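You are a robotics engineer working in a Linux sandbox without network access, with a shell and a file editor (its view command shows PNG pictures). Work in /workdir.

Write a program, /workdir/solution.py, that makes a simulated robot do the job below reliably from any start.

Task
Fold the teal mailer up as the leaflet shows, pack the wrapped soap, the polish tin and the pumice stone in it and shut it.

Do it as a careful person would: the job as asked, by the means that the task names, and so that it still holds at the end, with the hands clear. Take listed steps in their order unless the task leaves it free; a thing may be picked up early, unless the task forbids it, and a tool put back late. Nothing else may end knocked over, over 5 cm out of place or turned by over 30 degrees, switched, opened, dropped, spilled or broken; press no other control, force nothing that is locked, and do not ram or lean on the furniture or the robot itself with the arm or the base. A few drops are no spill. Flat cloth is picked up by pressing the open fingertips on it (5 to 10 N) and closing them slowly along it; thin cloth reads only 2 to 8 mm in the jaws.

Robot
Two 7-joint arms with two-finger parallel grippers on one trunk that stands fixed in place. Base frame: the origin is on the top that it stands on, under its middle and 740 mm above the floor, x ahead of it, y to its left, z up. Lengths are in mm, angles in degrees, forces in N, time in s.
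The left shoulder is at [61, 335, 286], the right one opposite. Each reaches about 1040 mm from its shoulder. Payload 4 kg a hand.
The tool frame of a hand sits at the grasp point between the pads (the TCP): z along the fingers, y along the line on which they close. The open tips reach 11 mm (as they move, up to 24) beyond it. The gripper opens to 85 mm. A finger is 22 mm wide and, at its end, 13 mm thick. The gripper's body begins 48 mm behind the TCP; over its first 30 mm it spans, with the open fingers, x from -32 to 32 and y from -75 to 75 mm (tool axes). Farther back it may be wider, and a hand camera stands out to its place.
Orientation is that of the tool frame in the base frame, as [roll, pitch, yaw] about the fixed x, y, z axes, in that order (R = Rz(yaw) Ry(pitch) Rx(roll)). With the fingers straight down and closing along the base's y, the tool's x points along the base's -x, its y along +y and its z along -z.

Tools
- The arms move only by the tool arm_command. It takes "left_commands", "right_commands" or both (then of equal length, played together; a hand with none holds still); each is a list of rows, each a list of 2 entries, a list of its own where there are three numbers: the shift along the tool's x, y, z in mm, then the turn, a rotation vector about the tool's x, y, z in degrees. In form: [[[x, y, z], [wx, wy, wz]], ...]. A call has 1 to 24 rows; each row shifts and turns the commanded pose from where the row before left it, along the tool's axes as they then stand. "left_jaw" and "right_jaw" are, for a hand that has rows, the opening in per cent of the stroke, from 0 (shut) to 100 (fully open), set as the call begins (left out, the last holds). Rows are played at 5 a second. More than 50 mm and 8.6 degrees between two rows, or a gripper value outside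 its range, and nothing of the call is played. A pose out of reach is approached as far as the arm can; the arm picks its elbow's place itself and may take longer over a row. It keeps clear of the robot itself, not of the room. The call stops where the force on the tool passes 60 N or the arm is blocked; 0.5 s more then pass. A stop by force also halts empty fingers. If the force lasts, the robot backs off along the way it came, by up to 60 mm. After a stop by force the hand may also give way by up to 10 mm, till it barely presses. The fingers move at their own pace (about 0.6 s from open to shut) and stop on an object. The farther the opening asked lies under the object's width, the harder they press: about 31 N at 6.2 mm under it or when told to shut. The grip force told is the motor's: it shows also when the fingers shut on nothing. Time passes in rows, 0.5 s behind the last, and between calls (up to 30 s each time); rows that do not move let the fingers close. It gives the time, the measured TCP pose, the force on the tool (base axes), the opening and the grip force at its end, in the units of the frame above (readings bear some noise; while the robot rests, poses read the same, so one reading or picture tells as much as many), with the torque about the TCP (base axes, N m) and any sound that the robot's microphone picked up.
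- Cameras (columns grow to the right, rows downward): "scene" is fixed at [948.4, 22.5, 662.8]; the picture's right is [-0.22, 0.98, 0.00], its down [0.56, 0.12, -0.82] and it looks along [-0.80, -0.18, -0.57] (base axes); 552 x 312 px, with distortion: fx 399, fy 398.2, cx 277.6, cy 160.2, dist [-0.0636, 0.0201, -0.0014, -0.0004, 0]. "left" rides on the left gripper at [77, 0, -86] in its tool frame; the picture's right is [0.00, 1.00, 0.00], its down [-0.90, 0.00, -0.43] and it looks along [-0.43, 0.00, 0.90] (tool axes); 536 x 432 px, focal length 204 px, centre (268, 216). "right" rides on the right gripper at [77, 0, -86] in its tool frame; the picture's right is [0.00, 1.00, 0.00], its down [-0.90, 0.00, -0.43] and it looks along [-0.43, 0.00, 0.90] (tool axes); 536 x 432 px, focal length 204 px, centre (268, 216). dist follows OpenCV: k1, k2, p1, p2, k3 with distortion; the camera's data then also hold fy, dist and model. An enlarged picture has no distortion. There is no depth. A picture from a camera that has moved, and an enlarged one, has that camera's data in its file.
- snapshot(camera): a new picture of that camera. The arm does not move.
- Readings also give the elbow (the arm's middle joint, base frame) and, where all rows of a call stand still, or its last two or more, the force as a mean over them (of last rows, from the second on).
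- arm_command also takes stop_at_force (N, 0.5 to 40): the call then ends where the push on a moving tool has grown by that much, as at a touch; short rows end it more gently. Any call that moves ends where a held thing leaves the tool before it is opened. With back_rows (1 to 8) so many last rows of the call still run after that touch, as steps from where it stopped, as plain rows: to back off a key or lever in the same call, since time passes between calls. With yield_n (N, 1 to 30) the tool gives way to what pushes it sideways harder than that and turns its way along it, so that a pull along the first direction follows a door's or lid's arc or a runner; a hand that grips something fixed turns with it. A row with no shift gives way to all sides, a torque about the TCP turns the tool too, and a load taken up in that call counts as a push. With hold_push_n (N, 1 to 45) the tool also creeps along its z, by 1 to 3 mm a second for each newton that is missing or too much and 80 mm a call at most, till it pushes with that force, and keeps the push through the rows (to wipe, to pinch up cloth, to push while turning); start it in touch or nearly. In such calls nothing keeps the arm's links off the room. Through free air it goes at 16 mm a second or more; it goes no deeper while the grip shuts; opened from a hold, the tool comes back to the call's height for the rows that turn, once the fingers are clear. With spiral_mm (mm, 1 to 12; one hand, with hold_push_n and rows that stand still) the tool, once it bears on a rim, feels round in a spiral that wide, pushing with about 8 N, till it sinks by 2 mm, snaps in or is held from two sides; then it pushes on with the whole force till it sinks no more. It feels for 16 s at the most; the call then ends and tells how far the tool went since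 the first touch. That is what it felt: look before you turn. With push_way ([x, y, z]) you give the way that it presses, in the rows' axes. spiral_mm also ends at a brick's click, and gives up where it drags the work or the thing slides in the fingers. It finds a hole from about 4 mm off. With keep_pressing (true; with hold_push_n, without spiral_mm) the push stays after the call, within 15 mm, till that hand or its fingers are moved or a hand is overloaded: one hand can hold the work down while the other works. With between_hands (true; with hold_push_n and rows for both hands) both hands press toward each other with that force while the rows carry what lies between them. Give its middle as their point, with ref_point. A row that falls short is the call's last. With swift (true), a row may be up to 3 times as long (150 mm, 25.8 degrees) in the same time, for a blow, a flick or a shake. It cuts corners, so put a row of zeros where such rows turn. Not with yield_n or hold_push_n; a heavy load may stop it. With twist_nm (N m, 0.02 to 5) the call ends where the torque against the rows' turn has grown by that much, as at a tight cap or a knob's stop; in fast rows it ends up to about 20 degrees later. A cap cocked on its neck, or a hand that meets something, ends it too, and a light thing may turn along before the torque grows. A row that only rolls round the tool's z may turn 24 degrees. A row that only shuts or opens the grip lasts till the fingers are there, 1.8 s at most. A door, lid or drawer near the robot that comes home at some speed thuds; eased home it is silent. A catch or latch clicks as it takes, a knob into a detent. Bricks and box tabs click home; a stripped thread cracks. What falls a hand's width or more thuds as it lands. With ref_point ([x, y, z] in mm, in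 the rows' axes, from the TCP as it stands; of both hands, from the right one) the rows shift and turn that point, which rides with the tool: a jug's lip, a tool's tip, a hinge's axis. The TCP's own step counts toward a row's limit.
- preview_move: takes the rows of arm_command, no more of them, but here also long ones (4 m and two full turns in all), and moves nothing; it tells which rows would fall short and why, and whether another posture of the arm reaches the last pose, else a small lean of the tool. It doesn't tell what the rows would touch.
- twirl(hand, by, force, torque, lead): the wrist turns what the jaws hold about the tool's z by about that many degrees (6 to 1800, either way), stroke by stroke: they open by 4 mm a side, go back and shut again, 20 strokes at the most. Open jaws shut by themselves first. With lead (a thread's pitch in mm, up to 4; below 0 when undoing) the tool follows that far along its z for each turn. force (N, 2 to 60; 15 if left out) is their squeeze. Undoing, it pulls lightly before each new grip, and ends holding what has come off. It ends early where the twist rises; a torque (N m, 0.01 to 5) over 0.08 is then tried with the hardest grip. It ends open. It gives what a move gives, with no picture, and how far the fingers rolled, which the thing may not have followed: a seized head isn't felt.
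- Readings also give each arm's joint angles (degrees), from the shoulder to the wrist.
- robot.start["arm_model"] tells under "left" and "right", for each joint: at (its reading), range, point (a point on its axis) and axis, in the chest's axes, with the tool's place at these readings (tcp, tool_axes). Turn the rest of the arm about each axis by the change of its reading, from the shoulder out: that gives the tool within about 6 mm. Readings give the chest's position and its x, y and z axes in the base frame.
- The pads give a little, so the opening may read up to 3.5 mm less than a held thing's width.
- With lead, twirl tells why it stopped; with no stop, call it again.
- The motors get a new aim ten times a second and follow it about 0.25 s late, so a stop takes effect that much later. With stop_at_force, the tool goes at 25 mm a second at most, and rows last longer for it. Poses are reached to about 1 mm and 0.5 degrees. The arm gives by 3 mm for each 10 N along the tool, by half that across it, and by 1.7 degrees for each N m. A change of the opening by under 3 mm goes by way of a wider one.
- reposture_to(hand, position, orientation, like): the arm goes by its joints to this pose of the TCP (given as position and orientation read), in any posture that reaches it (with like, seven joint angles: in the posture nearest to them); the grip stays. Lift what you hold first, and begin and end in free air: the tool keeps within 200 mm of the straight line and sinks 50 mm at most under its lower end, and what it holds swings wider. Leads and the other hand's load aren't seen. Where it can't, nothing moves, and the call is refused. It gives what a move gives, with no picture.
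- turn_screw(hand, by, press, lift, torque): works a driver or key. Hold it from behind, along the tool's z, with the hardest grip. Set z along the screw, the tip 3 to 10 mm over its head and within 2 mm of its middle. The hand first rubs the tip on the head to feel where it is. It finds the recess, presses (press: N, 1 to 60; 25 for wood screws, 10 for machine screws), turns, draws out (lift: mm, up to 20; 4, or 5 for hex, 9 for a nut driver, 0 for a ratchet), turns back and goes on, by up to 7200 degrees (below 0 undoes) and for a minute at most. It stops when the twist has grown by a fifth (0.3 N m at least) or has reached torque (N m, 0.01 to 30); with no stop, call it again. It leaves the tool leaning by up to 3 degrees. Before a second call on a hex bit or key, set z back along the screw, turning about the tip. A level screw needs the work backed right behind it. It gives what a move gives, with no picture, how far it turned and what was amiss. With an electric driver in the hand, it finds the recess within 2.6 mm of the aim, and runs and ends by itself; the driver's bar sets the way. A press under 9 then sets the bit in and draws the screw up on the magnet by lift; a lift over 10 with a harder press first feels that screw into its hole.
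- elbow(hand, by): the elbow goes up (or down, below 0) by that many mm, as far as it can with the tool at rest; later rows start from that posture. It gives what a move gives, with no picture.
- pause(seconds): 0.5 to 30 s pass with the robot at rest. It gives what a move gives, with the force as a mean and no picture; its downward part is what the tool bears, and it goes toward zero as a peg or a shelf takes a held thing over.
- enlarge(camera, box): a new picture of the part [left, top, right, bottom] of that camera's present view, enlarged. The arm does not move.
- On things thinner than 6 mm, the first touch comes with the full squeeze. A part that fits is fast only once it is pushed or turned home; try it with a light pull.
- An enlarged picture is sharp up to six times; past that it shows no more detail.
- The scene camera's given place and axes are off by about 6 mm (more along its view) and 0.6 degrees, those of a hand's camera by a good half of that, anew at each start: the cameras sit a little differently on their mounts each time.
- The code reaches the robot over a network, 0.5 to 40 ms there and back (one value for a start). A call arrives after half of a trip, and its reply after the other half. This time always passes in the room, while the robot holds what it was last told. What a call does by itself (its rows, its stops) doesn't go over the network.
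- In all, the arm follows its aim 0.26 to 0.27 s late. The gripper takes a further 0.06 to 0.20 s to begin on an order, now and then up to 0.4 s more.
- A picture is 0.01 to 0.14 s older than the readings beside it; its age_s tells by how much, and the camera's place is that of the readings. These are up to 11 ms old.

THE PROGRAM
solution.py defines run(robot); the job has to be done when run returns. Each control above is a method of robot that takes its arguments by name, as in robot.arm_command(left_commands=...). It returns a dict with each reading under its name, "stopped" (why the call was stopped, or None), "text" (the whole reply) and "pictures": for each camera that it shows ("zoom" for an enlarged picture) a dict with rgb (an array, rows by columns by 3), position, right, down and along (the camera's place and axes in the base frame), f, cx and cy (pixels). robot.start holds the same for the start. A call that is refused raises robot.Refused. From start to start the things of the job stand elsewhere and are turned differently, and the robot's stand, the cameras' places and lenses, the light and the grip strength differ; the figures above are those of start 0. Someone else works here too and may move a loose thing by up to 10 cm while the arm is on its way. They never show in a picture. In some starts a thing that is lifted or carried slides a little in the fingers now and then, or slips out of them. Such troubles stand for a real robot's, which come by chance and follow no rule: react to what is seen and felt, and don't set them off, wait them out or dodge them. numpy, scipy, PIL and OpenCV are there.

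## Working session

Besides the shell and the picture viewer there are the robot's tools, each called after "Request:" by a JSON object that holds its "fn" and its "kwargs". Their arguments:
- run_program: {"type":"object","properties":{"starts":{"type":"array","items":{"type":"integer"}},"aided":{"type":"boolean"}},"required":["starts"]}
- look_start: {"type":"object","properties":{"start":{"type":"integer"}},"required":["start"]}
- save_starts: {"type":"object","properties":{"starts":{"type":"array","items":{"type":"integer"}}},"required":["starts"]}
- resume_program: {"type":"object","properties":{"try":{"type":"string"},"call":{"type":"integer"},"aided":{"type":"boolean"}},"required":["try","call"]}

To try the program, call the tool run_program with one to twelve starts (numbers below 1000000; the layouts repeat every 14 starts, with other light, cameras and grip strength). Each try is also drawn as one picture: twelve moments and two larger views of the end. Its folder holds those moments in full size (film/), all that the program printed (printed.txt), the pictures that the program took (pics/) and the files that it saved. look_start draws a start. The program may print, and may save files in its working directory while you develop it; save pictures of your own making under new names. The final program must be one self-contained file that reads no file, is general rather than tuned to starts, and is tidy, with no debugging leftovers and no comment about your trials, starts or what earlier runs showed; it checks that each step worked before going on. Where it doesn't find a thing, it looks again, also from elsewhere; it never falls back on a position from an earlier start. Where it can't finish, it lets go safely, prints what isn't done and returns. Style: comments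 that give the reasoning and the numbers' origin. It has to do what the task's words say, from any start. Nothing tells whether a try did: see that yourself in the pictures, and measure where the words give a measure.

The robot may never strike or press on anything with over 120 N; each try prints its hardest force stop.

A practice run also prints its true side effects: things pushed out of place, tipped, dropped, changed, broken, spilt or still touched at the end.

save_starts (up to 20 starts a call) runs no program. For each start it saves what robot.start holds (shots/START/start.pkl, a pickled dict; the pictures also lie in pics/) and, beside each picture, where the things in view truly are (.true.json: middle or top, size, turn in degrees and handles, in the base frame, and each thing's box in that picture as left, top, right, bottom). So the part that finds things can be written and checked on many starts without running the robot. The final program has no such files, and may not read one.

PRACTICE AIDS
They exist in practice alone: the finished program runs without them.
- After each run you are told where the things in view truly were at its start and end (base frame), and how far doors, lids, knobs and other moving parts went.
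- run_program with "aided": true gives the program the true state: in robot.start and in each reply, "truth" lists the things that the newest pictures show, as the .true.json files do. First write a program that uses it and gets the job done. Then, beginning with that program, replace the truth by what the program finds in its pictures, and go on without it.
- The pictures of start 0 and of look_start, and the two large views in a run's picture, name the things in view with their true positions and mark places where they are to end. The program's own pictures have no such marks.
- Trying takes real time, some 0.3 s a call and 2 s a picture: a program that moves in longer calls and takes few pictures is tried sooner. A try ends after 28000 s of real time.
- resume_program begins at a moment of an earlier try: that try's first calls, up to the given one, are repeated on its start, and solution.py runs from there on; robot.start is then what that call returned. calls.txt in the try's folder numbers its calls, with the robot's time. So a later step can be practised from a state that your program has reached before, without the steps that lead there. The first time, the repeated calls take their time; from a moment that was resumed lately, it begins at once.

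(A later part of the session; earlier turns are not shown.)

Request:
{"fn": "run_program", "kwargs": {"starts": [0,2,4,11], "aided": true}}

```text
start 0: the program ran to its end; ended at 38 s after 32 calls; force stops 0; side effects: none; picture: runs/053_start0/film.png
truly, at the start (base frame, mm): teal mailer middle [135.0, -168.0, 2.0], turned 48.0 degrees; wrapped soap middle [358.0, 9.0, 9.0], turned 72.0 degrees; teal mailer inside top [132.0, -165.0, 3.0], turned 48.0 degrees; polish tin middle [112.0, 142.0, 9.0], turned 180.0 degrees; pumice stone middle [235.0, 158.0, 9.0], turned 82.0 degrees; heating element middle [388.0, 170.0, 68.0], turned 45.0 degrees; heating element middle [434.0, 216.0, 68.0], turned 45.0 degrees; rod thermostat middle [350.0, 252.0, 79.0], turned 45.0 degrees; clamp bar middle [463.0, 136.0, 14.0], turned 45.0 degrees; terminal cap middle [487.0, 71.0, 13.0], turned 45.0 degrees; terminal cap middle [526.0, 110.0, 13.0], turned 45.0 degrees; anode rod middle [413.0, 308.0, 60.0], turned 45.0 degrees; brass thumb nut middle [572.0, 156.0, 18.0], turned 45.0 degrees; anode seal middle [526.0, 202.0, 16.0], turned 45.0 degrees; heater flange middle [622.0, 291.0, 94.0], turned 45.0 degrees; teal mailer right front ear middle [283.0, -133.0, 2.0], turned to -0.0 degrees (shut 90.0, open 0.0)
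truly, at the end (base frame, mm): teal mailer middle [135.0, -168.0, 2.0], turned 48.0 degrees; wrapped soap middle [358.0, 9.0, 9.0], turned 72.0 degrees; teal mailer inside top [132.0, -165.0, 3.0], turned 48.0 degrees; polish tin middle [112.0, 142.0, 9.0], turned 180.0 degrees; pumice stone middle [235.0, 158.0, 9.0], turned 82.0 degrees; terminal cap middle [487.0, 71.0, 13.0], turned 45.0 degrees; terminal cap middle [526.0, 110.0, 13.0], turned 45.0 degrees; heating element middle [388.0, 170.0, 68.0], turned 45.0 degrees; brass thumb nut middle [572.0, 156.0, 18.0], turned 45.0 degrees; heating element middle [434.0, 216.0, 68.0], turned 45.0 degrees; clamp bar middle [463.0, 136.0, 14.0], turned 45.0 degrees; teal mailer right outer wall middle [225.0, -69.0, 2.0], turned to -0.0 degrees (shut 90.0, open 0.0); teal mailer right front ear middle [283.0, -133.0, 2.0], turned to -0.0 degrees (shut 90.0, open 0.0); anode seal middle [526.0, 202.0, 16.0], turned 45.0 degrees; teal mailer right wall top middle [248.0, -44.0, 2.0], turned to 0.0 degrees (shut 90.0, open 0.0); teal mailer front wall middle [199.0, -226.0, 2.0], turned to 0.0 degrees (shut 90.0, open 0.0)
truly, parts that move: teal mailer right front ear turns from 90 (shut) to 0 (open) degrees: -0 at the start, -0 to -0 on the way, -0 at the end; teal mailer front wall turns from 90 (shut) to 0 (open) degrees: 0 at the start, 0 to 0 on the way, 0 at the end; teal mailer right outer wall turns from 90 (shut) to 0 (open) degrees: -0 at the start, -0 to -0 on the way, -0 at the end; teal mailer right wall top turns from 90 (shut) to 0 (open) degrees: 0 at the start, 0 to 0 on the way, 0 at the end; teal mailer right inner wall turns from 90 (shut) to 0 (open) degrees: 0 at the start, 0 to 0 on the way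, 0 at the end; teal mailer right back ear turns from 90 (shut) to 0 (open) degrees: 0 at the start, 0 to 0 on the way, 0 at the end; teal mailer back wall turns from 90 (shut) to 0 (open) degrees: -0 at the start, -0 to -0 on the way, -0 at the end; teal mailer left front ear turns from 90 (shut) to 0 (open) degrees: -0 at the start, -0 to -0 on the way, -0 at the end
wrapped soap left [358.   9.  29.] 156
wrapped soap right [358.   9.  29.] 153
     right hand would fall short: row 1 (row 1: the arm would meet the other arm; short by 11.0 mm and 5.0 degrees; another posture of the arm reaches the last pose)
polish tin left [112. 142.  29.] -55
polish tin right [112. 142.  29.] 147
     every row is in reach
pumice stone left [235. 158.  29.] -6
pumice stone right [235. 158.  29.] 136
     right hand would fall short: row 1 (row 1: the arm would meet the other arm; short by 56.0 mm and 17.0 degrees; another posture of the arm reaches the last pose)

start 2: the program ran to its end; ended at 41 s after 35 calls; force stops 0; side effects: none; picture: runs/053_start2/film.png
truly, at the start (base frame, mm): teal mailer middle [203.0, -388.0, 2.0], turned 98.0 degrees; wrapped soap middle [284.0, -67.0, 9.0], turned 178.0 degrees; teal mailer inside top [199.0, -388.0, 3.0], turned 98.0 degrees; polish tin middle [112.0, -52.0, 9.0], turned -25.0 degrees; pumice stone middle [38.0, -148.0, 9.0], turned -81.0 degrees; ball finial middle [298.0, -738.0, 17.0], turned 90.0 degrees; teal mailer left front ear middle [306.0, -499.0, 2.0], turned to -0.0 degrees (shut 90.0, open 0.0); tall peg middle [225.0, -738.0, 59.0], turned 90.0 degrees; teal mailer left inner wall middle [232.0, -587.0, 2.0], turned to 0.0 degrees (shut 90.0, open 0.0); ball finial middle [298.0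, -798.0, 17.0], turned 90.0 degrees; teal mailer left wall top middle [227.0, -554.0, 2.0], turned to 0.0 degrees (shut 90.0, open 0.0); tall peg middle [225.0, -795.0, 59.0], turned 90.0 degrees; teal mailer left outer wall middle [222.0, -520.0, 2.0], turned to -0.0 degrees (shut 90.0, open 0.0); tall peg middle [160.0, -738.0, 59.0], turned 90.0 degrees; teal mailer front wall middle [289.0, -375.0, 2.0], turned to 0.0 degrees (shut 90.0, open 0.0); tall peg middle [160.0, -795.0, 59.0], turned 90.0 degrees
truly, at the end (base frame, mm): teal mailer middle [203.0, -388.0, 2.0], turned 98.0 degrees; wrapped soap middle [284.0, -67.0, 9.0], turned 178.0 degrees; teal mailer inside top [199.0, -388.0, 3.0], turned 98.0 degrees; polish tin middle [112.0, -52.0, 9.0], turned -25.0 degrees; pumice stone middle [38.0, -148.0, 9.0], turned -81.0 degrees; teal mailer front wall middle [289.0, -375.0, 2.0], turned to 0.0 degrees (shut 90.0, open 0.0); teal mailer right front ear middle [270.0, -252.0, 2.0], turned to -0.0 degrees (shut 90.0, open 0.0); teal mailer right outer wall middle [184.0, -255.0, 2.0], turned to -0.0 degrees (shut 90.0, open 0.0); teal mailer right wall top middle [179.0, -222.0, 2.0], turned to 0.0 degrees (shut 90.0, open 0.0); teal mailer back wall middle [117.0, -400.0, 2.0], turned to -0.0 degrees (shut 90.0, open 0.0); teal mailer right back ear middle [100.0, -276.0, 2.0], turned to 0.0 degrees (shut 90.0, open 0.0); teal mailer right inner wall middle [174.0, -189.0, 2.0], turned to 0.0 degrees (shut 90.0, open 0.0); terminal cap middle [295.0, 95.0, 13.0], turned 90.0 degrees; teal mailer left front ear middle [306.0, -499.0, 2.0], turned to -0.0 degrees (shut 90.0, open 0.0); teal mailer left outer wall middle [222.0, -520.0, 2.0], turned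 to -0.0 degrees (shut 90.0, open 0.0); teal mailer lid middle [32.0, -412.0, 2.0], turned to -0.0 degrees (shut 90.0, open 0.0)
truly, parts that move: teal mailer left front ear turns from 90 (shut) to 0 (open) degrees: -0 at the start, -0 to -0 on the way, -0 at the end; teal mailer left inner wall turns from 90 (shut) to 0 (open) degrees: 0 at the start, 0 to 0 on the way, 0 at the end; teal mailer left wall top turns from 90 (shut) to 0 (open) degrees: 0 at the start, 0 to 0 on the way, 0 at the end; teal mailer left outer wall turns from 90 (shut) to 0 (open) degrees: -0 at the start, -0 to -0 on the way, -0 at the end; teal mailer front wall turns from 90 (shut) to 0 (open) degrees: 0 at the start, 0 to 0 on the way, 0 at the end; teal mailer left back ear turns from 90 (shut) to 0 (open) degrees: 0 at the start, 0 to 0 on the way, 0 at the end; teal mailer right outer wall turns from 90 (shut) to 0 (open) degrees: -0 at the start, -0 to -0 on the way, -0 at the end; teal mailer right front ear turns from 90 (shut) to 0 (open) degrees: -0 at the start, -0 to -0 on the way, -0 at the end
the right hand finds no way
wrapped soap left [284. -67.  29.] 152
wrapped soap right [284. -67.  29.] 91
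     right hand would fall short: row 1, 2 (row 1: the arm would meet the other arm; short by 57.0 mm and 7.0 degrees; another posture of the arm reaches the last pose)
polish tin left [112. -52.  29.] 131
polish tin right [112. -52.  29.] 30
     every row is in reach
pumice stone left [  38. -148.   29.] 146
pumice stone right [  38. -148.   29.] -67
     right hand would fall short: row 3 (row 3: joint 4 at its end (1 is at the shoulder); short by 95.0 mm and 0.0 degrees; no clear posture reaches the last pose from here; it does with the tool turned by [-9.0, -12.0, 0.0] degrees about the base axes)

start 4: the program ran to its end; ended at 38 s after 33 calls; force stops 0; side effects: none; picture: runs/053_start4/film.png
truly, at the start (base frame, mm): teal mailer middle [242.0, -51.0, 2.0], turned 87.0 degrees; wrapped soap middle [254.0, 326.0, 9.0], turned -8.0 degrees; teal mailer inside top [238.0, -51.0, 3.0], turned 87.0 degrees; polish tin middle [112.0, 192.0, 9.0], turned 178.0 degrees; pumice stone middle [16.0, 200.0, 9.0], turned -90.0 degrees; teal mailer right front ear middle [334.0, 69.0, 2.0], turned to -0.0 degrees (shut 90.0, open 0.0); teal mailer front wall middle [329.0, -56.0, 2.0], turned to 0.0 degrees (shut 90.0, open 0.0); teal mailer right outer wall middle [249.0, 83.0, 2.0], turned to -0.0 degrees (shut 90.0, open 0.0); teal mailer right wall top middle [250.0, 116.0, 2.0], turned to 0.0 degrees (shut 90.0, open 0.0); teal mailer right inner wall middle [252.0, 150.0, 2.0], turned to 0.0 degrees (shut 90.0, open 0.0); brass thumb nut middle [345.0, 565.0, 18.0], turned 90.0 degrees; heater flange middle [285.0, 695.0, 94.0], turned 90.0 degrees; terminal cap middle [345.0, 500.0, 13.0], turned 90.0 degrees; teal mailer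 right back ear middle [163.0, 78.0, 2.0], turned to 0.0 degrees (shut 90.0, open 0.0); teal mailer left front ear middle [321.0, -180.0, 2.0], turned to -0.0 degrees (shut 90.0, open 0.0); anode seal middle [280.0, 565.0, 16.0], turned 90.0 degrees
truly, at the end (base frame, mm): teal mailer middle [242.0, -51.0, 2.0], turned 87.0 degrees; wrapped soap middle [254.0, 326.0, 9.0], turned -8.0 degrees; teal mailer inside top [238.0, -51.0, 3.0], turned 87.0 degrees; polish tin middle [112.0, 192.0, 9.0], turned 178.0 degrees; pumice stone middle [16.0, 200.0, 9.0], turned -90.0 degrees; teal mailer back wall middle [155.0, -47.0, 2.0], turned to -0.0 degrees (shut 90.0, open 0.0); teal mailer right outer wall middle [249.0, 83.0, 2.0], turned to -0.0 degrees (shut 90.0, open 0.0); teal mailer front wall middle [329.0, -56.0, 2.0], turned to 0.0 degrees (shut 90.0, open 0.0); teal mailer right back ear middle [163.0, 78.0, 2.0], turned to 0.0 degrees (shut 90.0, open 0.0); teal mailer right inner wall middle [252.0, 150.0, 2.0], turned to 0.0 degrees (shut 90.0, open 0.0); teal mailer right wall top middle [250.0, 116.0, 2.0], turned to 0.0 degrees (shut 90.0, open 0.0); teal mailer right front ear middle [334.0, 69.0, 2.0], turned to -0.0 degrees (shut 90.0, open 0.0); teal mailer lid middle [70.0, -43.0, 2.0], turned to -0.0 degrees (shut 90.0, open 0.0); teal mailer left outer wall middle [235.0, -185.0, 2.0], turned to -0.0 degrees (shut 90.0, open 0.0); teal mailer left back ear middle [150.0, -172.0, 2.0], turned to 0.0 degrees (shut 90.0, open 0.0); teal mailer right lid wing middle [75.0, 72.0, 2.0], turned to 0.0 degrees (shut 90.0, open 0.0)
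truly, parts that move: teal mailer right front ear turns from 90 (shut) to 0 (open) degrees: -0 at the start, -0 to -0 on the way, -0 at the end; teal mailer front wall turns from 90 (shut) to 0 (open) degrees: 0 at the start, 0 to 0 on the way, 0 at the end; teal mailer right outer wall turns from 90 (shut) to 0 (open) degrees: -0 at the start, -0 to -0 on the way, -0 at the end; teal mailer right wall top turns from 90 (shut) to 0 (open) degrees: 0 at the start, 0 to 0 on the way, 0 at the end; teal mailer right inner wall turns from 90 (shut) to 0 (open) degrees: 0 at the start, 0 to 0 on the way, 0 at the end; teal mailer right back ear turns from 90 (shut) to 0 (open) degrees: 0 at the start, 0 to 0 on the way, 0 at the end; teal mailer left front ear turns from 90 (shut) to 0 (open) degrees: -0 at the start, -0 to -0 on the way, -0 at the end; teal mailer left outer wall turns from 90 (shut) to 0 (open) degrees: -0 at the start, -0 to -0 on the way, -0 at the end
wrapped soap left [254. 326.  29.] -57
wrapped soap right [254. 326.  29.] 36
     right hand would fall short: row 1, 2, 3 (row 1: the arm would meet the other arm; short by 159.0 mm and 33.0 degrees; another posture of the arm reaches the last pose)
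polish tin left [112. 192.  29.] -101
polish tin right [112. 192.  29.] 134
     right hand would fall short: row 2, 3 (row 2: the arm would meet the other arm; short by 6.0 mm and 0.0 degrees; another posture of the arm reaches the last pose)
pumice stone left [ 16. 200.  29.] -111
pumice stone right [ 16. 200.  29.] 132
     right hand would fall short: row 1, 2, 3 (row 1: the arm would meet the other arm; short by 22.0 mm and 5.0 degrees; another posture of the arm reaches the last pose)

start 11: the program ran to its end; ended at 39 s after 33 calls; force stops 0; side effects: none; picture: runs/053_start11/film.png
truly, at the start (base frame, mm): teal mailer middle [258.0, -1.0, 2.0], turned 102.0 degrees; wrapped soap middle [321.0, 319.0, 9.0], turned -66.0 degrees; teal mailer inside top [254.0, -2.0, 3.0], turned 102.0 degrees; polish tin middle [186.0, 361.0, 9.0], turned -163.0 degrees; pumice stone middle [4.0, 225.0, 9.0], turned -121.0 degrees; heater flange middle [285.0, 695.0, 94.0], turned 90.0 degrees; brass thumb nut middle [345.0, 565.0, 18.0], turned 90.0 degrees; teal mailer front wall middle [343.0, 16.0, 2.0], turned to 0.0 degrees (shut 90.0, open 0.0); teal mailer right front ear middle [316.0, 139.0, 2.0], turned to -0.0 degrees (shut 90.0, open 0.0); terminal cap middle [345.0, 500.0, 13.0], turned 90.0 degrees; anode seal middle [280.0, 565.0, 16.0], turned 90.0 degrees; teal mailer left front ear middle [367.0, -106.0, 2.0], turned to -0.0 degrees (shut 90.0, open 0.0); terminal cap middle [345.0, 445.0, 13.0], turned 90.0 degrees; clamp bar middle [282.0, 473.0, 14.0], turned 90.0 degrees; teal mailer right outer wall middle [231.0, 130.0, 2.0], turned to -0.0 degrees (shut 90.0, open 0.0); teal mailer right wall top middle [224.0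, 163.0, 2.0], turned to 0.0 degrees (shut 90.0, open 0.0)
truly, at the end (base frame, mm): teal mailer middle [258.0, -1.0, 2.0], turned 102.0 degrees; wrapped soap middle [321.0, 319.0, 9.0], turned -66.0 degrees; teal mailer inside top [254.0, -2.0, 3.0], turned 102.0 degrees; polish tin middle [186.0, 361.0, 9.0], turned -163.0 degrees; pumice stone middle [4.0, 225.0, 9.0], turned -121.0 degrees; teal mailer back wall middle [173.0, -19.0, 2.0], turned to -0.0 degrees (shut 90.0, open 0.0); teal mailer right outer wall middle [231.0, 130.0, 2.0], turned to -0.0 degrees (shut 90.0, open 0.0); teal mailer front wall middle [343.0, 16.0, 2.0], turned to 0.0 degrees (shut 90.0, open 0.0); teal mailer right back ear middle [149.0, 104.0, 2.0], turned to 0.0 degrees (shut 90.0, open 0.0); teal mailer right wall top middle [224.0, 163.0, 2.0], turned to 0.0 degrees (shut 90.0, open 0.0); teal mailer right front ear middle [316.0, 139.0, 2.0], turned to -0.0 degrees (shut 90.0, open 0.0); teal mailer lid middle [89.0, -36.0, 2.0], turned to -0.0 degrees (shut 90.0, open 0.0); teal mailer left outer wall middle [285.0, -132.0, 2.0], turned to -0.0 degrees (shut 90.0, open 0.0); teal mailer left back ear middle [199.0, -141.0, 2.0], turned to 0.0 degrees (shut 90.0, open 0.0); teal mailer right inner wall middle [217.0, 196.0, 2.0], turned to 0.0 degrees (shut 90.0, open 0.0); teal mailer right lid wing middle [65.0, 76.0, 2.0], turned to 0.0 degrees (shut 90.0, open 0.0)
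truly, parts that move: teal mailer front wall turns from 90 (shut) to 0 (open) degrees: 0 at the start, 0 to 0 on the way, 0 at the end; teal mailer right front ear turns from 90 (shut) to 0 (open) degrees: -0 at the start, -0 to -0 on the way, -0 at the end; teal mailer left front ear turns from 90 (shut) to 0 (open) degrees: -0 at the start, -0 to -0 on the way, -0 at the end; teal mailer right outer wall turns from 90 (shut) to 0 (open) degrees: -0 at the start, -0 to -0 on the way, -0 at the end; teal mailer right wall top turns from 90 (shut) to 0 (open) degrees: 0 at the start, 0 to 0 on the way, 0 at the end; teal mailer left outer wall turns from 90 (shut) to 0 (open) degrees: -0 at the start, -0 to -0 on the way, -0 at the end; teal mailer left wall top turns from 90 (shut) to 0 (open) degrees: 0 at the start, 0 to 0 on the way, 0 at the end; teal mailer left inner wall turns from 90 (shut) to 0 (open) degrees: 0 at the start, 0 to 0 on the way, 0 at the end
wrapped soap left [321. 319.  29.] 9
wrapped soap right [321. 319.  29.] 21
     right hand would fall short: row 1, 2, 3 (row 1: the arm would meet the other arm; short by 261.0 mm and 61.0 degrees; another posture of the arm reaches the last pose)
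polish tin left [186. 361.  29.] -118
polish tin right [186. 361.  29.] 18
     right hand would fall short: row 1, 2, 3 (row 1: joint 4 at its end (1 is at the shoulder); short by 30.0 mm and 6.0 degrees; no clear posture reaches the last pose from here; it does with the tool turned by [12.0, 9.0, 0.0] degrees about the base axes)
pumice stone left [  4. 225.  29.] -128
pumice stone right [  4. 225.  29.] 125
     right hand would fall short: row 1, 2, 3 (row 1: the arm would meet the other arm; short by 40.0 mm and 9.0 degrees; no clear posture reaches the last pose from here; it does with the tool turned by [15.0, 1.0, 0.0] degrees about the base axes)
```

```bash
cd /workdir; ls runs | tail -4
```

```text
053_start0
053_start11
053_start2
053_start4
```

```bash
cd /workdir; ls; ls src dev; wc -l src/*.py dev/*.py
```

```text
__pycache__
backup
dev
mk
mont.py
pics
runs
shots
solution.py
src
start0
dev:
chk.py
dbg.py
gv.py
lib.py
maps.py
off.py
rect.py
t1.py
t10.py
t11.py
t12.py
t13.py
t14.py
t15.py
t16.py
t17.py
t18.py
t19.py
t2.py
t20.py
t21.py
t22.py
t23.py
t24.py
t3.py
t4.py
t5.py
t6.py
t7.py
t8.py
t9.py

src:
geo.py
plan.py
rig.py
steps.py
  189 src/geo.py
  185 src/plan.py
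  173 src/rig.py
  413 src/steps.py
   28 dev/chk.py
   25 dev/dbg.py
   14 dev/gv.py
  172 dev/lib.py
   25 dev/maps.py
   13 dev/off.py
    8 dev/rect.py
   12 dev/t1.py
   22 dev/t10.py
   11 dev/t11.py
    8 dev/t12.py
    9 dev/t13.py
   14 dev/t14.py
    9 dev/t15.py
   20 dev/t16.py
   11 dev/t17.py
   17 dev/t18.py
   15 dev/t19.py
   14 dev/t2.py
   13 dev/t20.py
   10 dev/t21.py
   12 dev/t22.py
    9 dev/t23.py
   28 dev/t24.py
   24 dev/t3.py
   11 dev/t4.py
   19 dev/t5.py
   14 dev/t6.py
   34 dev/t7.py
   15 dev/t8.py
   14 dev/t9.py
 1610 total
```

```bash
cd /workdir; cat src/geo.py src/rig.py
```

```text
import itertools

import cv2
import numpy as np
from scipy import ndimage, optimize
from scipy.spatial.transform import Rotation

U, V, Z = np.eye(3)
HANDS = ("left", "right")


def sn(a):
    return np.sin(np.radians(a))


def cs(a):
    return np.cos(np.radians(a))


def unit(v):
    return np.asarray(v, float) / np.linalg.norm(v)


def rot(axis, deg):
    x, y, z = unit(axis)
    k = np.array([[0, -z, y], [z, 0, -x], [-y, x, 0]])
    return np.eye(3) + sn(deg) * k + (1 - cs(deg)) * k @ k


def wrap(deg):
    return (deg + 180) % 360 - 180


def other(hand):
    return HANDS[hand == "left"]


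class Frame:
    """A place and a turn on the bench."""

    def __init__(self, x, y, yaw):
        self.c, self.yaw, self.R = np.array([x, y, 0.0]), yaw, rot(Z, yaw)

    def out(self, p):
        return np.asarray(p, float) @ self.R.T + self.c

    def inv(self, p):
        return (np.asarray(p, float) - self.c) @ self.R

    def pose(self, pose):
        return self.out(pose[0]), self.R @ pose[1]

    def local(self, pose):
        return self.inv(pose[0]), self.R.T @ pose[1]


# ---------------------------------------------------------------- the mailer
def mirrored(half):
    return half + [(-u, v) for u, v in half[::-1]]


# name: (parent, point on the crease, axis of the fold, outline)
PANELS = {
    "floor": (None, (0, 0), U, mirrored([(103.5, -56.5), (103.5, 56.5)])),
    "front": ("floor", (0, -56.5), -U, mirrored([(11, -116.5), (100, -116.5), (100, -56.5)])),
    "back": ("floor", (0, 56.5), U, mirrored([(100, 56.5), (100, 117.5)])),
    "lid": ("back", (0, 117.5), U, mirrored([(92, 117.5), (92, 226.5)])),
    "tuck": ("lid", (0, 226.5), U, mirrored([(87, 226.5), (87, 268), (83, 277), (75, 280.5)])),
}
for _s in (1, -1):
    _ear = [(100, 59.5), (151, 59.5), (151, 98), (126, 112.5), (100, 114)]
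    for _name, _parent, _u, _outline in (
        ("front ear", "front", 100, [(u, -v) for u, v in _ear]),
        ("back ear", "back", 100, _ear),
        ("outer", "floor", 103.5, [(103.5, -57), (164, -57), (164, 57), (103.5, 57)]),
        ("top", ("outer", _s), 164, [(164, -55), (170.5, -53), (170.5, 53), (164, 55)]),
        ("inner", ("top", _s), 170.5, [(170.5, -53), (229, -50), (229, 50), (170.5, 53)]),
        ("wing", "lid", 92, [(92, 120), (108, 124), (126, 141), (143, 166), (143, 201), (92, 219)]),
    ):
        PANELS[_name, _s] = (_parent, (_s * _u, 0), -_s * V, [(_s * u, v) for u, v in _outline])


def along_outline(corners, step):
    corners = np.asarray(corners, float)
    return np.vstack([np.linspace(a, b, max(1, int(np.linalg.norm(b - a) / step)), endpoint=False)
                      for a, b in zip(corners, np.roll(corners, -1, 0))])


def fill(corners, step):
    poly = np.asarray(corners, np.float32)
    grid = itertools.product(*[np.arange(a + step / 2, b, step) for a, b in zip(poly.min(0), poly.max(0))])
    inside = [p for p in grid if cv2.pointPolygonTest(poly, (float(p[0]), float(p[1])), False) > 0]
    return np.vstack([along_outline(corners, step / 2)] + inside)


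def lifted(points, z):
    points = np.asarray(points, float)
    return np.concatenate([points, np.full(points.shape[:-1] + (1,), z)], -1)


PANEL_POINTS = {name: lifted(fill(panel[3], 14), 1.5) for name, panel in PANELS.items()}


def placed(name, folds):
    """(R, t) that carries a panel from the flat blank to where the fold angles put it."""
    parent, pivot, axis, _ = PANELS[name]
    if parent is None:
        return np.eye(3), np.zeros(3)
    R, t = placed(parent, folds)
    pivot = np.array([*pivot, 1.5])
    Q = R @ rot(axis, folds.get(name, 0))
    return Q, R @ pivot + t - Q @ pivot


def card(folds, names=PANELS):
    out = []
    for name in names:
        R, t = placed(name, folds)
        out.append(PANEL_POINTS[name] @ R.T + t)
    return np.vstack(out)


# --------------------------------------------------------------- the gripper
def tip_z(width):
    """How far the tips reach beyond the TCP: they swing on 57 mm links."""
    return np.sqrt(57.15 ** 2 - (width / 2 - 5.5) ** 2) - 32.9


def tool(camera, forward=0, side=0):
    """Fingers down, camera toward that azimuth; then the wrist leans to -v and to +u."""
    x = np.array([cs(camera), sn(camera), 0])
    return rot(U, forward) @ rot(V, side) @ np.column_stack([x, np.cross(-Z, x), -Z])


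def tips_at(point, R, width):
    """The pose that puts the middle between the fingertips on a point."""
    return np.asarray(point, float) - R[:, 2] * tip_z(width), R


def pad_at(point, R, width, toward):
    """The pose that puts the tip of one pad, the one on the side `toward`, on a point."""
    return tips_at(np.asarray(point, float) - R[:, 1] * np.sign(R[:, 1] @ toward) * width / 2, R, width)


FINGERS = 8  # so many of the hull's boxes are the fingers


def hull(width):
    """The hand as boxes (x0, x1, y0, y1, z0, z1) in the tool frame. A finger's back slopes by 22 degrees."""
    h, t = width / 2, tip_z(width)
    half = [(-11, 11, h, h + 6, t - 37, t), (-11, 11, h, h + 15, t - 44, t - 7),
            (-11, 11, h, h + 21, t - 44, t - 20), (-11, 11, h, h + 27, t - 44, t - 33),
            (-11, 11, h + 10, h + 31, t - 57, t - 44), (-15, 15, 0.6 * h + 2, h + 13, -48, t - 44),
            (-19, 19, 0, 0.6 * h + 20, -70, -48), (-16, 16, 57, 75, -92, -35), (-14, 14, 30, 60, -92, -78)]
    boxes = [b for x0, x1, y0, y1, z0, z1 in half for b in ((x0, x1, y0, y1, z0, z1), (x0, x1, -y1, -y0, z0, z1))]
    return np.array(boxes + [(-30, 30, -30, 30, -75, -48), (-38, 38, -38, 38, -150, -75), (-58, -38, -14, 14, -115, -75),
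                             (38, 91, -13, 13, -108, -72), (38, 85, -43, 43, -165, -130), (-44, 44, -44, 44, -340, -150)], float)


# The edges of one finger, from the tip of its pad's face; it lies toward +y.
FINGER = np.array([(x, y, -z) for x in (-11, -4, 4, 11) for z in np.arange(0, 52, 3.5)
                   for y in (0, np.interp(z, (0, 7, 51), (6.5, 13, 31)))])
SHUT = np.vstack([FINGER, FINGER * (1, -1, 1)])


def touching(name, folds, at, R, shape):
    """Where a shape that is turned by R just touches a panel's outer face, opposite the blank's point `at`."""
    Q, t = placed(name, folds)
    local = shape @ R.T @ Q
    outline = np.array(PANELS[name][3], np.float32)
    depth = np.array([cv2.pointPolygonTest(outline, (float(u), float(v)), True) for u, v in local[:, :2] + at])
    return Q @ (*at, -local[depth >= min(-1, depth.max()), 2].max()) + t


def gap(pose, boxes, points):
    """Least distance from points to the boxes of a hand; below 0 inside."""
    p = (points - pose[0]) @ pose[1]
    p = p[(abs(p[:, :2]).max(1) < 140) & (p[:, 2] < 70)]
    if not len(p):
        return 50.0
    d = np.maximum(boxes[:, None, 0::2] - p, p - boxes[:, None, 1::2])
    return float((np.linalg.norm(np.maximum(d, 0), axis=2) + np.minimum(d.max(2), 0)).min())


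def skin(pose, boxes):
    """Corners and edge points of a hand's boxes."""
    f = np.array(list(itertools.product((0, 1), (0, 1), (0, .5, 1))) + [(.5, 0, 1), (.5, 1, 1), (0, .5, 1), (1, .5, 1)])
    p = boxes[:, None, 0::2] + f * (boxes[:, None, 1::2] - boxes[:, None, 0::2])
    return p.reshape(-1, 3) @ pose[1].T + pose[0]


# ------------------------------------------------------------------ the arms
class Failed(Exception):
    """A step did not work."""


class Arm:
    """Kinematics of one arm, from the model that the robot gives."""
    UPPER, FORE, HAND = 421, 314, 310  # shoulder to elbow to wrist to TCP

    def __init__(self, start, hand):
        model = start["arm_model"][hand]
        axes, chest = np.array(start["chest axes"], float).T, np.array(start["chest position"], float)
        self.at = np.array(model["at"], float)
        self.low, self.high = np.array(model["range"], float).T
        self.points = np.array(model["point"]) @ axes.T + chest
        self.axes = np.array(model["axis"]) @ axes.T
        self.tcp, self.tool = axes @ model["tcp"] + chest, axes @ np.array(model["tool_axes"]).T
        self.foot = np.array([*self.points[0][:2], 0])
        self.shoulder = self.foot + Z * self.points[1][2]

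    def forward(self, q):
        R, t, points, axes = np.eye(3), np.zeros(3), [], []
        for point, axis, turn in zip(self.points, self.axes, q - self.at):
            points.append(R @ point + t)
            axes.append(R @ axis)
            R = R @ rot(axis, turn)
            t = points[-1] - R @ point
        return R @ self.tcp + t, R @ self.tool, np.array(points), np.array(axes)

    def posture(self, pose):
        """Joint angles that reach a pose with the elbow high and the joints clear of their stops."""
        elbow = self.joints(pose)[0]

        def error(q):
            p, R, points, _ = self.forward(q)
            turn = Rotation.from_matrix(R.T @ pose[1]).as_rotvec()
            return np.r_[p - pose[0], 300 * turn, 0.03 * (points[3] - elbow), 0.02 * q]

        seeds = [[q1, 30, 0, 100, 0, 50, q7] for q1 in (-60, 60) for q7 in (-120, 0, 120)]
        fits = [optimize.least_squares(error, q, bounds=(self.low + 3, self.high - 3), max_nfev=40) for q in seeds]
        return min(fits, key=lambda fit: fit.cost).x

    def joints(self, pose):
        """Elbow and wrist for a pose, with the elbow at its highest."""
        wrist = pose[0] - self.HAND * pose[1][:, 2]
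        span = np.linalg.norm(wrist - self.shoulder)
        ahead = (wrist - self.shoulder) / span
        along = min(self.UPPER, (self.UPPER ** 2 - self.FORE ** 2 + span ** 2) / (2 * span))
        return self.shoulder + along * ahead + np.sqrt(self.UPPER ** 2 - along ** 2) * unit(Z - ahead * ahead[2]), wrist

    def links(self, pose):
        """Points along the middle of the arm, from the shoulder to the gripper's body."""
        chain = [self.shoulder, *self.joints(pose), pose[0] - 150 * pose[1][:, 2]]
        return np.vstack([np.linspace(a, b, n) for a, b, n in zip(chain, chain[1:], (9, 8, 4))])

    def slack(self, pose):
        """How far a pose is from the arm's limits, in mm or half degrees; below 0 out of reach.

        The elbow's stop keeps the wrist 245 mm from the shoulder, the wrist bends by 117 degrees, and
        the last joint has its stop where the camera points to the inside of that bend."""
        elbow, wrist = self.joints(pose)
        span = np.linalg.norm(wrist - self.shoulder)
        fore = unit(wrist - elbow) @ pose[1]
        bend = np.degrees(np.arccos(np.clip(fore[2], -1, 1)))
        back = (self.shoulder - wrist) * (1, 1, 0) @ pose[1] / span
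        inside = -fore[:2] + 0.15 * back[:2]
        roll = abs(np.degrees(np.arctan2(inside[1], inside[0])))
        return min(span - 258, 722 - span, 2 * (110 - bend), roll - 15)


def between(start, path, mm, deg):
    """Poses along a path, no more than so many mm and degrees apart."""
    (p, R), out = start, []
    for q, Q in path:
        turn = Rotation.from_matrix(R.T @ Q).as_rotvec()
        n = max(1, int(np.ceil(max(np.linalg.norm(q - p) / mm, np.degrees(np.linalg.norm(turn)) / deg) - 1e-6)))
        out += [(p + (q - p) * i / n, R @ Rotation.from_rotvec(turn * i / n).as_matrix()) for i in range(1, n + 1)]
        p, R = q, Q
    return out


def as_rows(start, poses):
    return [[(R.T @ (q - p)).tolist(), Rotation.from_matrix(R.T @ Q).as_rotvec(degrees=True).tolist()]
            for (p, R), (q, Q) in zip([start] + poses, poses)]


def shifted(pose, by):
    return pose[0] + by, pose[1]


class Rig:
    """The robot, driven by poses in the base frame."""

    def __init__(self, robot):
        self.robot, self.now = robot, robot.start
        self.arms = {hand: Arm(robot.start, hand) for hand in HANDS}
        self.aim = {hand: self.pose(hand) for hand in HANDS}
        self.heard = ""

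    def pose(self, hand):
        turn = Rotation.from_euler("xyz", self.now[hand + "_orientation"], degrees=True)
        return np.array(self.now[hand + "_position"], float), turn.as_matrix()

    def force(self, hand):
        return np.array(self.now[hand + "_ft_force"], float)

    def width(self, hand):
        return self.now[hand + "_width"]

    def call(self, name, **arguments):
        self.now = {**self.now, **getattr(self.robot, name)(**arguments)}
        self.heard += self.now["text"]
        return self.now

    def move(self, paths, mm=45, deg=8, jaws=None, **options):
        """Follows a path with one hand or both; `jaws` are openings in mm. False if it was stopped."""
        poses = {hand: between(self.aim[hand], path, mm, deg) for hand, path in paths.items()}
        count = max(map(len, poses.values()))
        poses = {hand: p + p[-1:] * (count - len(p)) for hand, p in poses.items()}
        jaws = {hand + "_jaw": float(np.clip(width / 0.85, 0, 100)) for hand, width in (jaws or {}).items()}
        for first in range(0, count, 24):
            part = {hand: p[first:first + 24] for hand, p in poses.items()}
            rows = {hand + "_commands": as_rows(self.aim[hand], p) for hand, p in part.items()}
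            stopped = self.call("arm_command", **rows, **jaws, **options)["stopped"]
            self.aim.update({hand: p[-1] for hand, p in part.items()})
            if stopped or "out of reach" in self.now["text"]:
                print("   ", stopped or [line for line in self.now["text"].split("\n") if "reach" in line])
                self.aim = {hand: self.pose(hand) for hand in HANDS}
                if stopped and "held thing" in stopped:
                    # Spread fingers that come off the card read like a grip that lets go.
                    row = first + int(stopped.split("row ")[1].split()[0]) - 1
                    return self.move({hand: p[row:] for hand, p in poses.items()}, mm, deg, **options)
                return False
            jaws = {}
        return True

    def shift(self, hand, by, **options):
        return self.move({hand: [shifted(self.aim[hand], by)]}, **options)

    def jaws(self, hand, width, rows=3):
        return self.move({hand: [self.aim[hand]] * rows}, jaws={hand: width})

    def reaches(self, hand, path):
        """Asks the robot whether its arm can follow a path from where it is."""
        poses = between(self.aim[hand], path, 1000, 100)
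        poses = [poses[i] for i in np.unique(np.linspace(0, len(poses) - 1, 24).round().astype(int))]
        text = self.robot.preview_move(**{hand + "_commands": as_rows(self.aim[hand], poses)})["text"]
        if "fall short" in text:
            print("   ", text)
        return "fall short" not in text

    def settle(self, hand, pose):
        """In free air: takes out what a stop has left between the aim and the real pose."""
        for _ in range(3):
            p, R = self.pose(hand)
            if np.linalg.norm(p - pose[0]) < 2.2 and Rotation.from_matrix(R.T @ pose[1]).magnitude() < np.radians(1.1):
                return True
            self.aim[hand] = p, R
            self.move({hand: [pose]})
        return False

    def unwind(self, hand):
        """Turns the hand till its last joint is in the middle of its range, and lifts the elbow."""
        arm, q = self.arms[hand], np.array(self.now[hand + "_joint angles"])
        p, R = self.aim[hand]
        needed = -q[6] * np.sign(arm.forward(q)[3][6][2])
        outward = p - arm.shoulder
        turn = np.degrees(np.arctan2(outward[1], outward[0]) - np.arctan2(R[1, 0], R[0, 0]))
        turn = needed + wrap(turn - needed)
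        self.move({hand: [(p, rot(Z, turn * i / 4) @ R) for i in range(1, 5)]})
        self.call("elbow", hand=hand, by=300)
```

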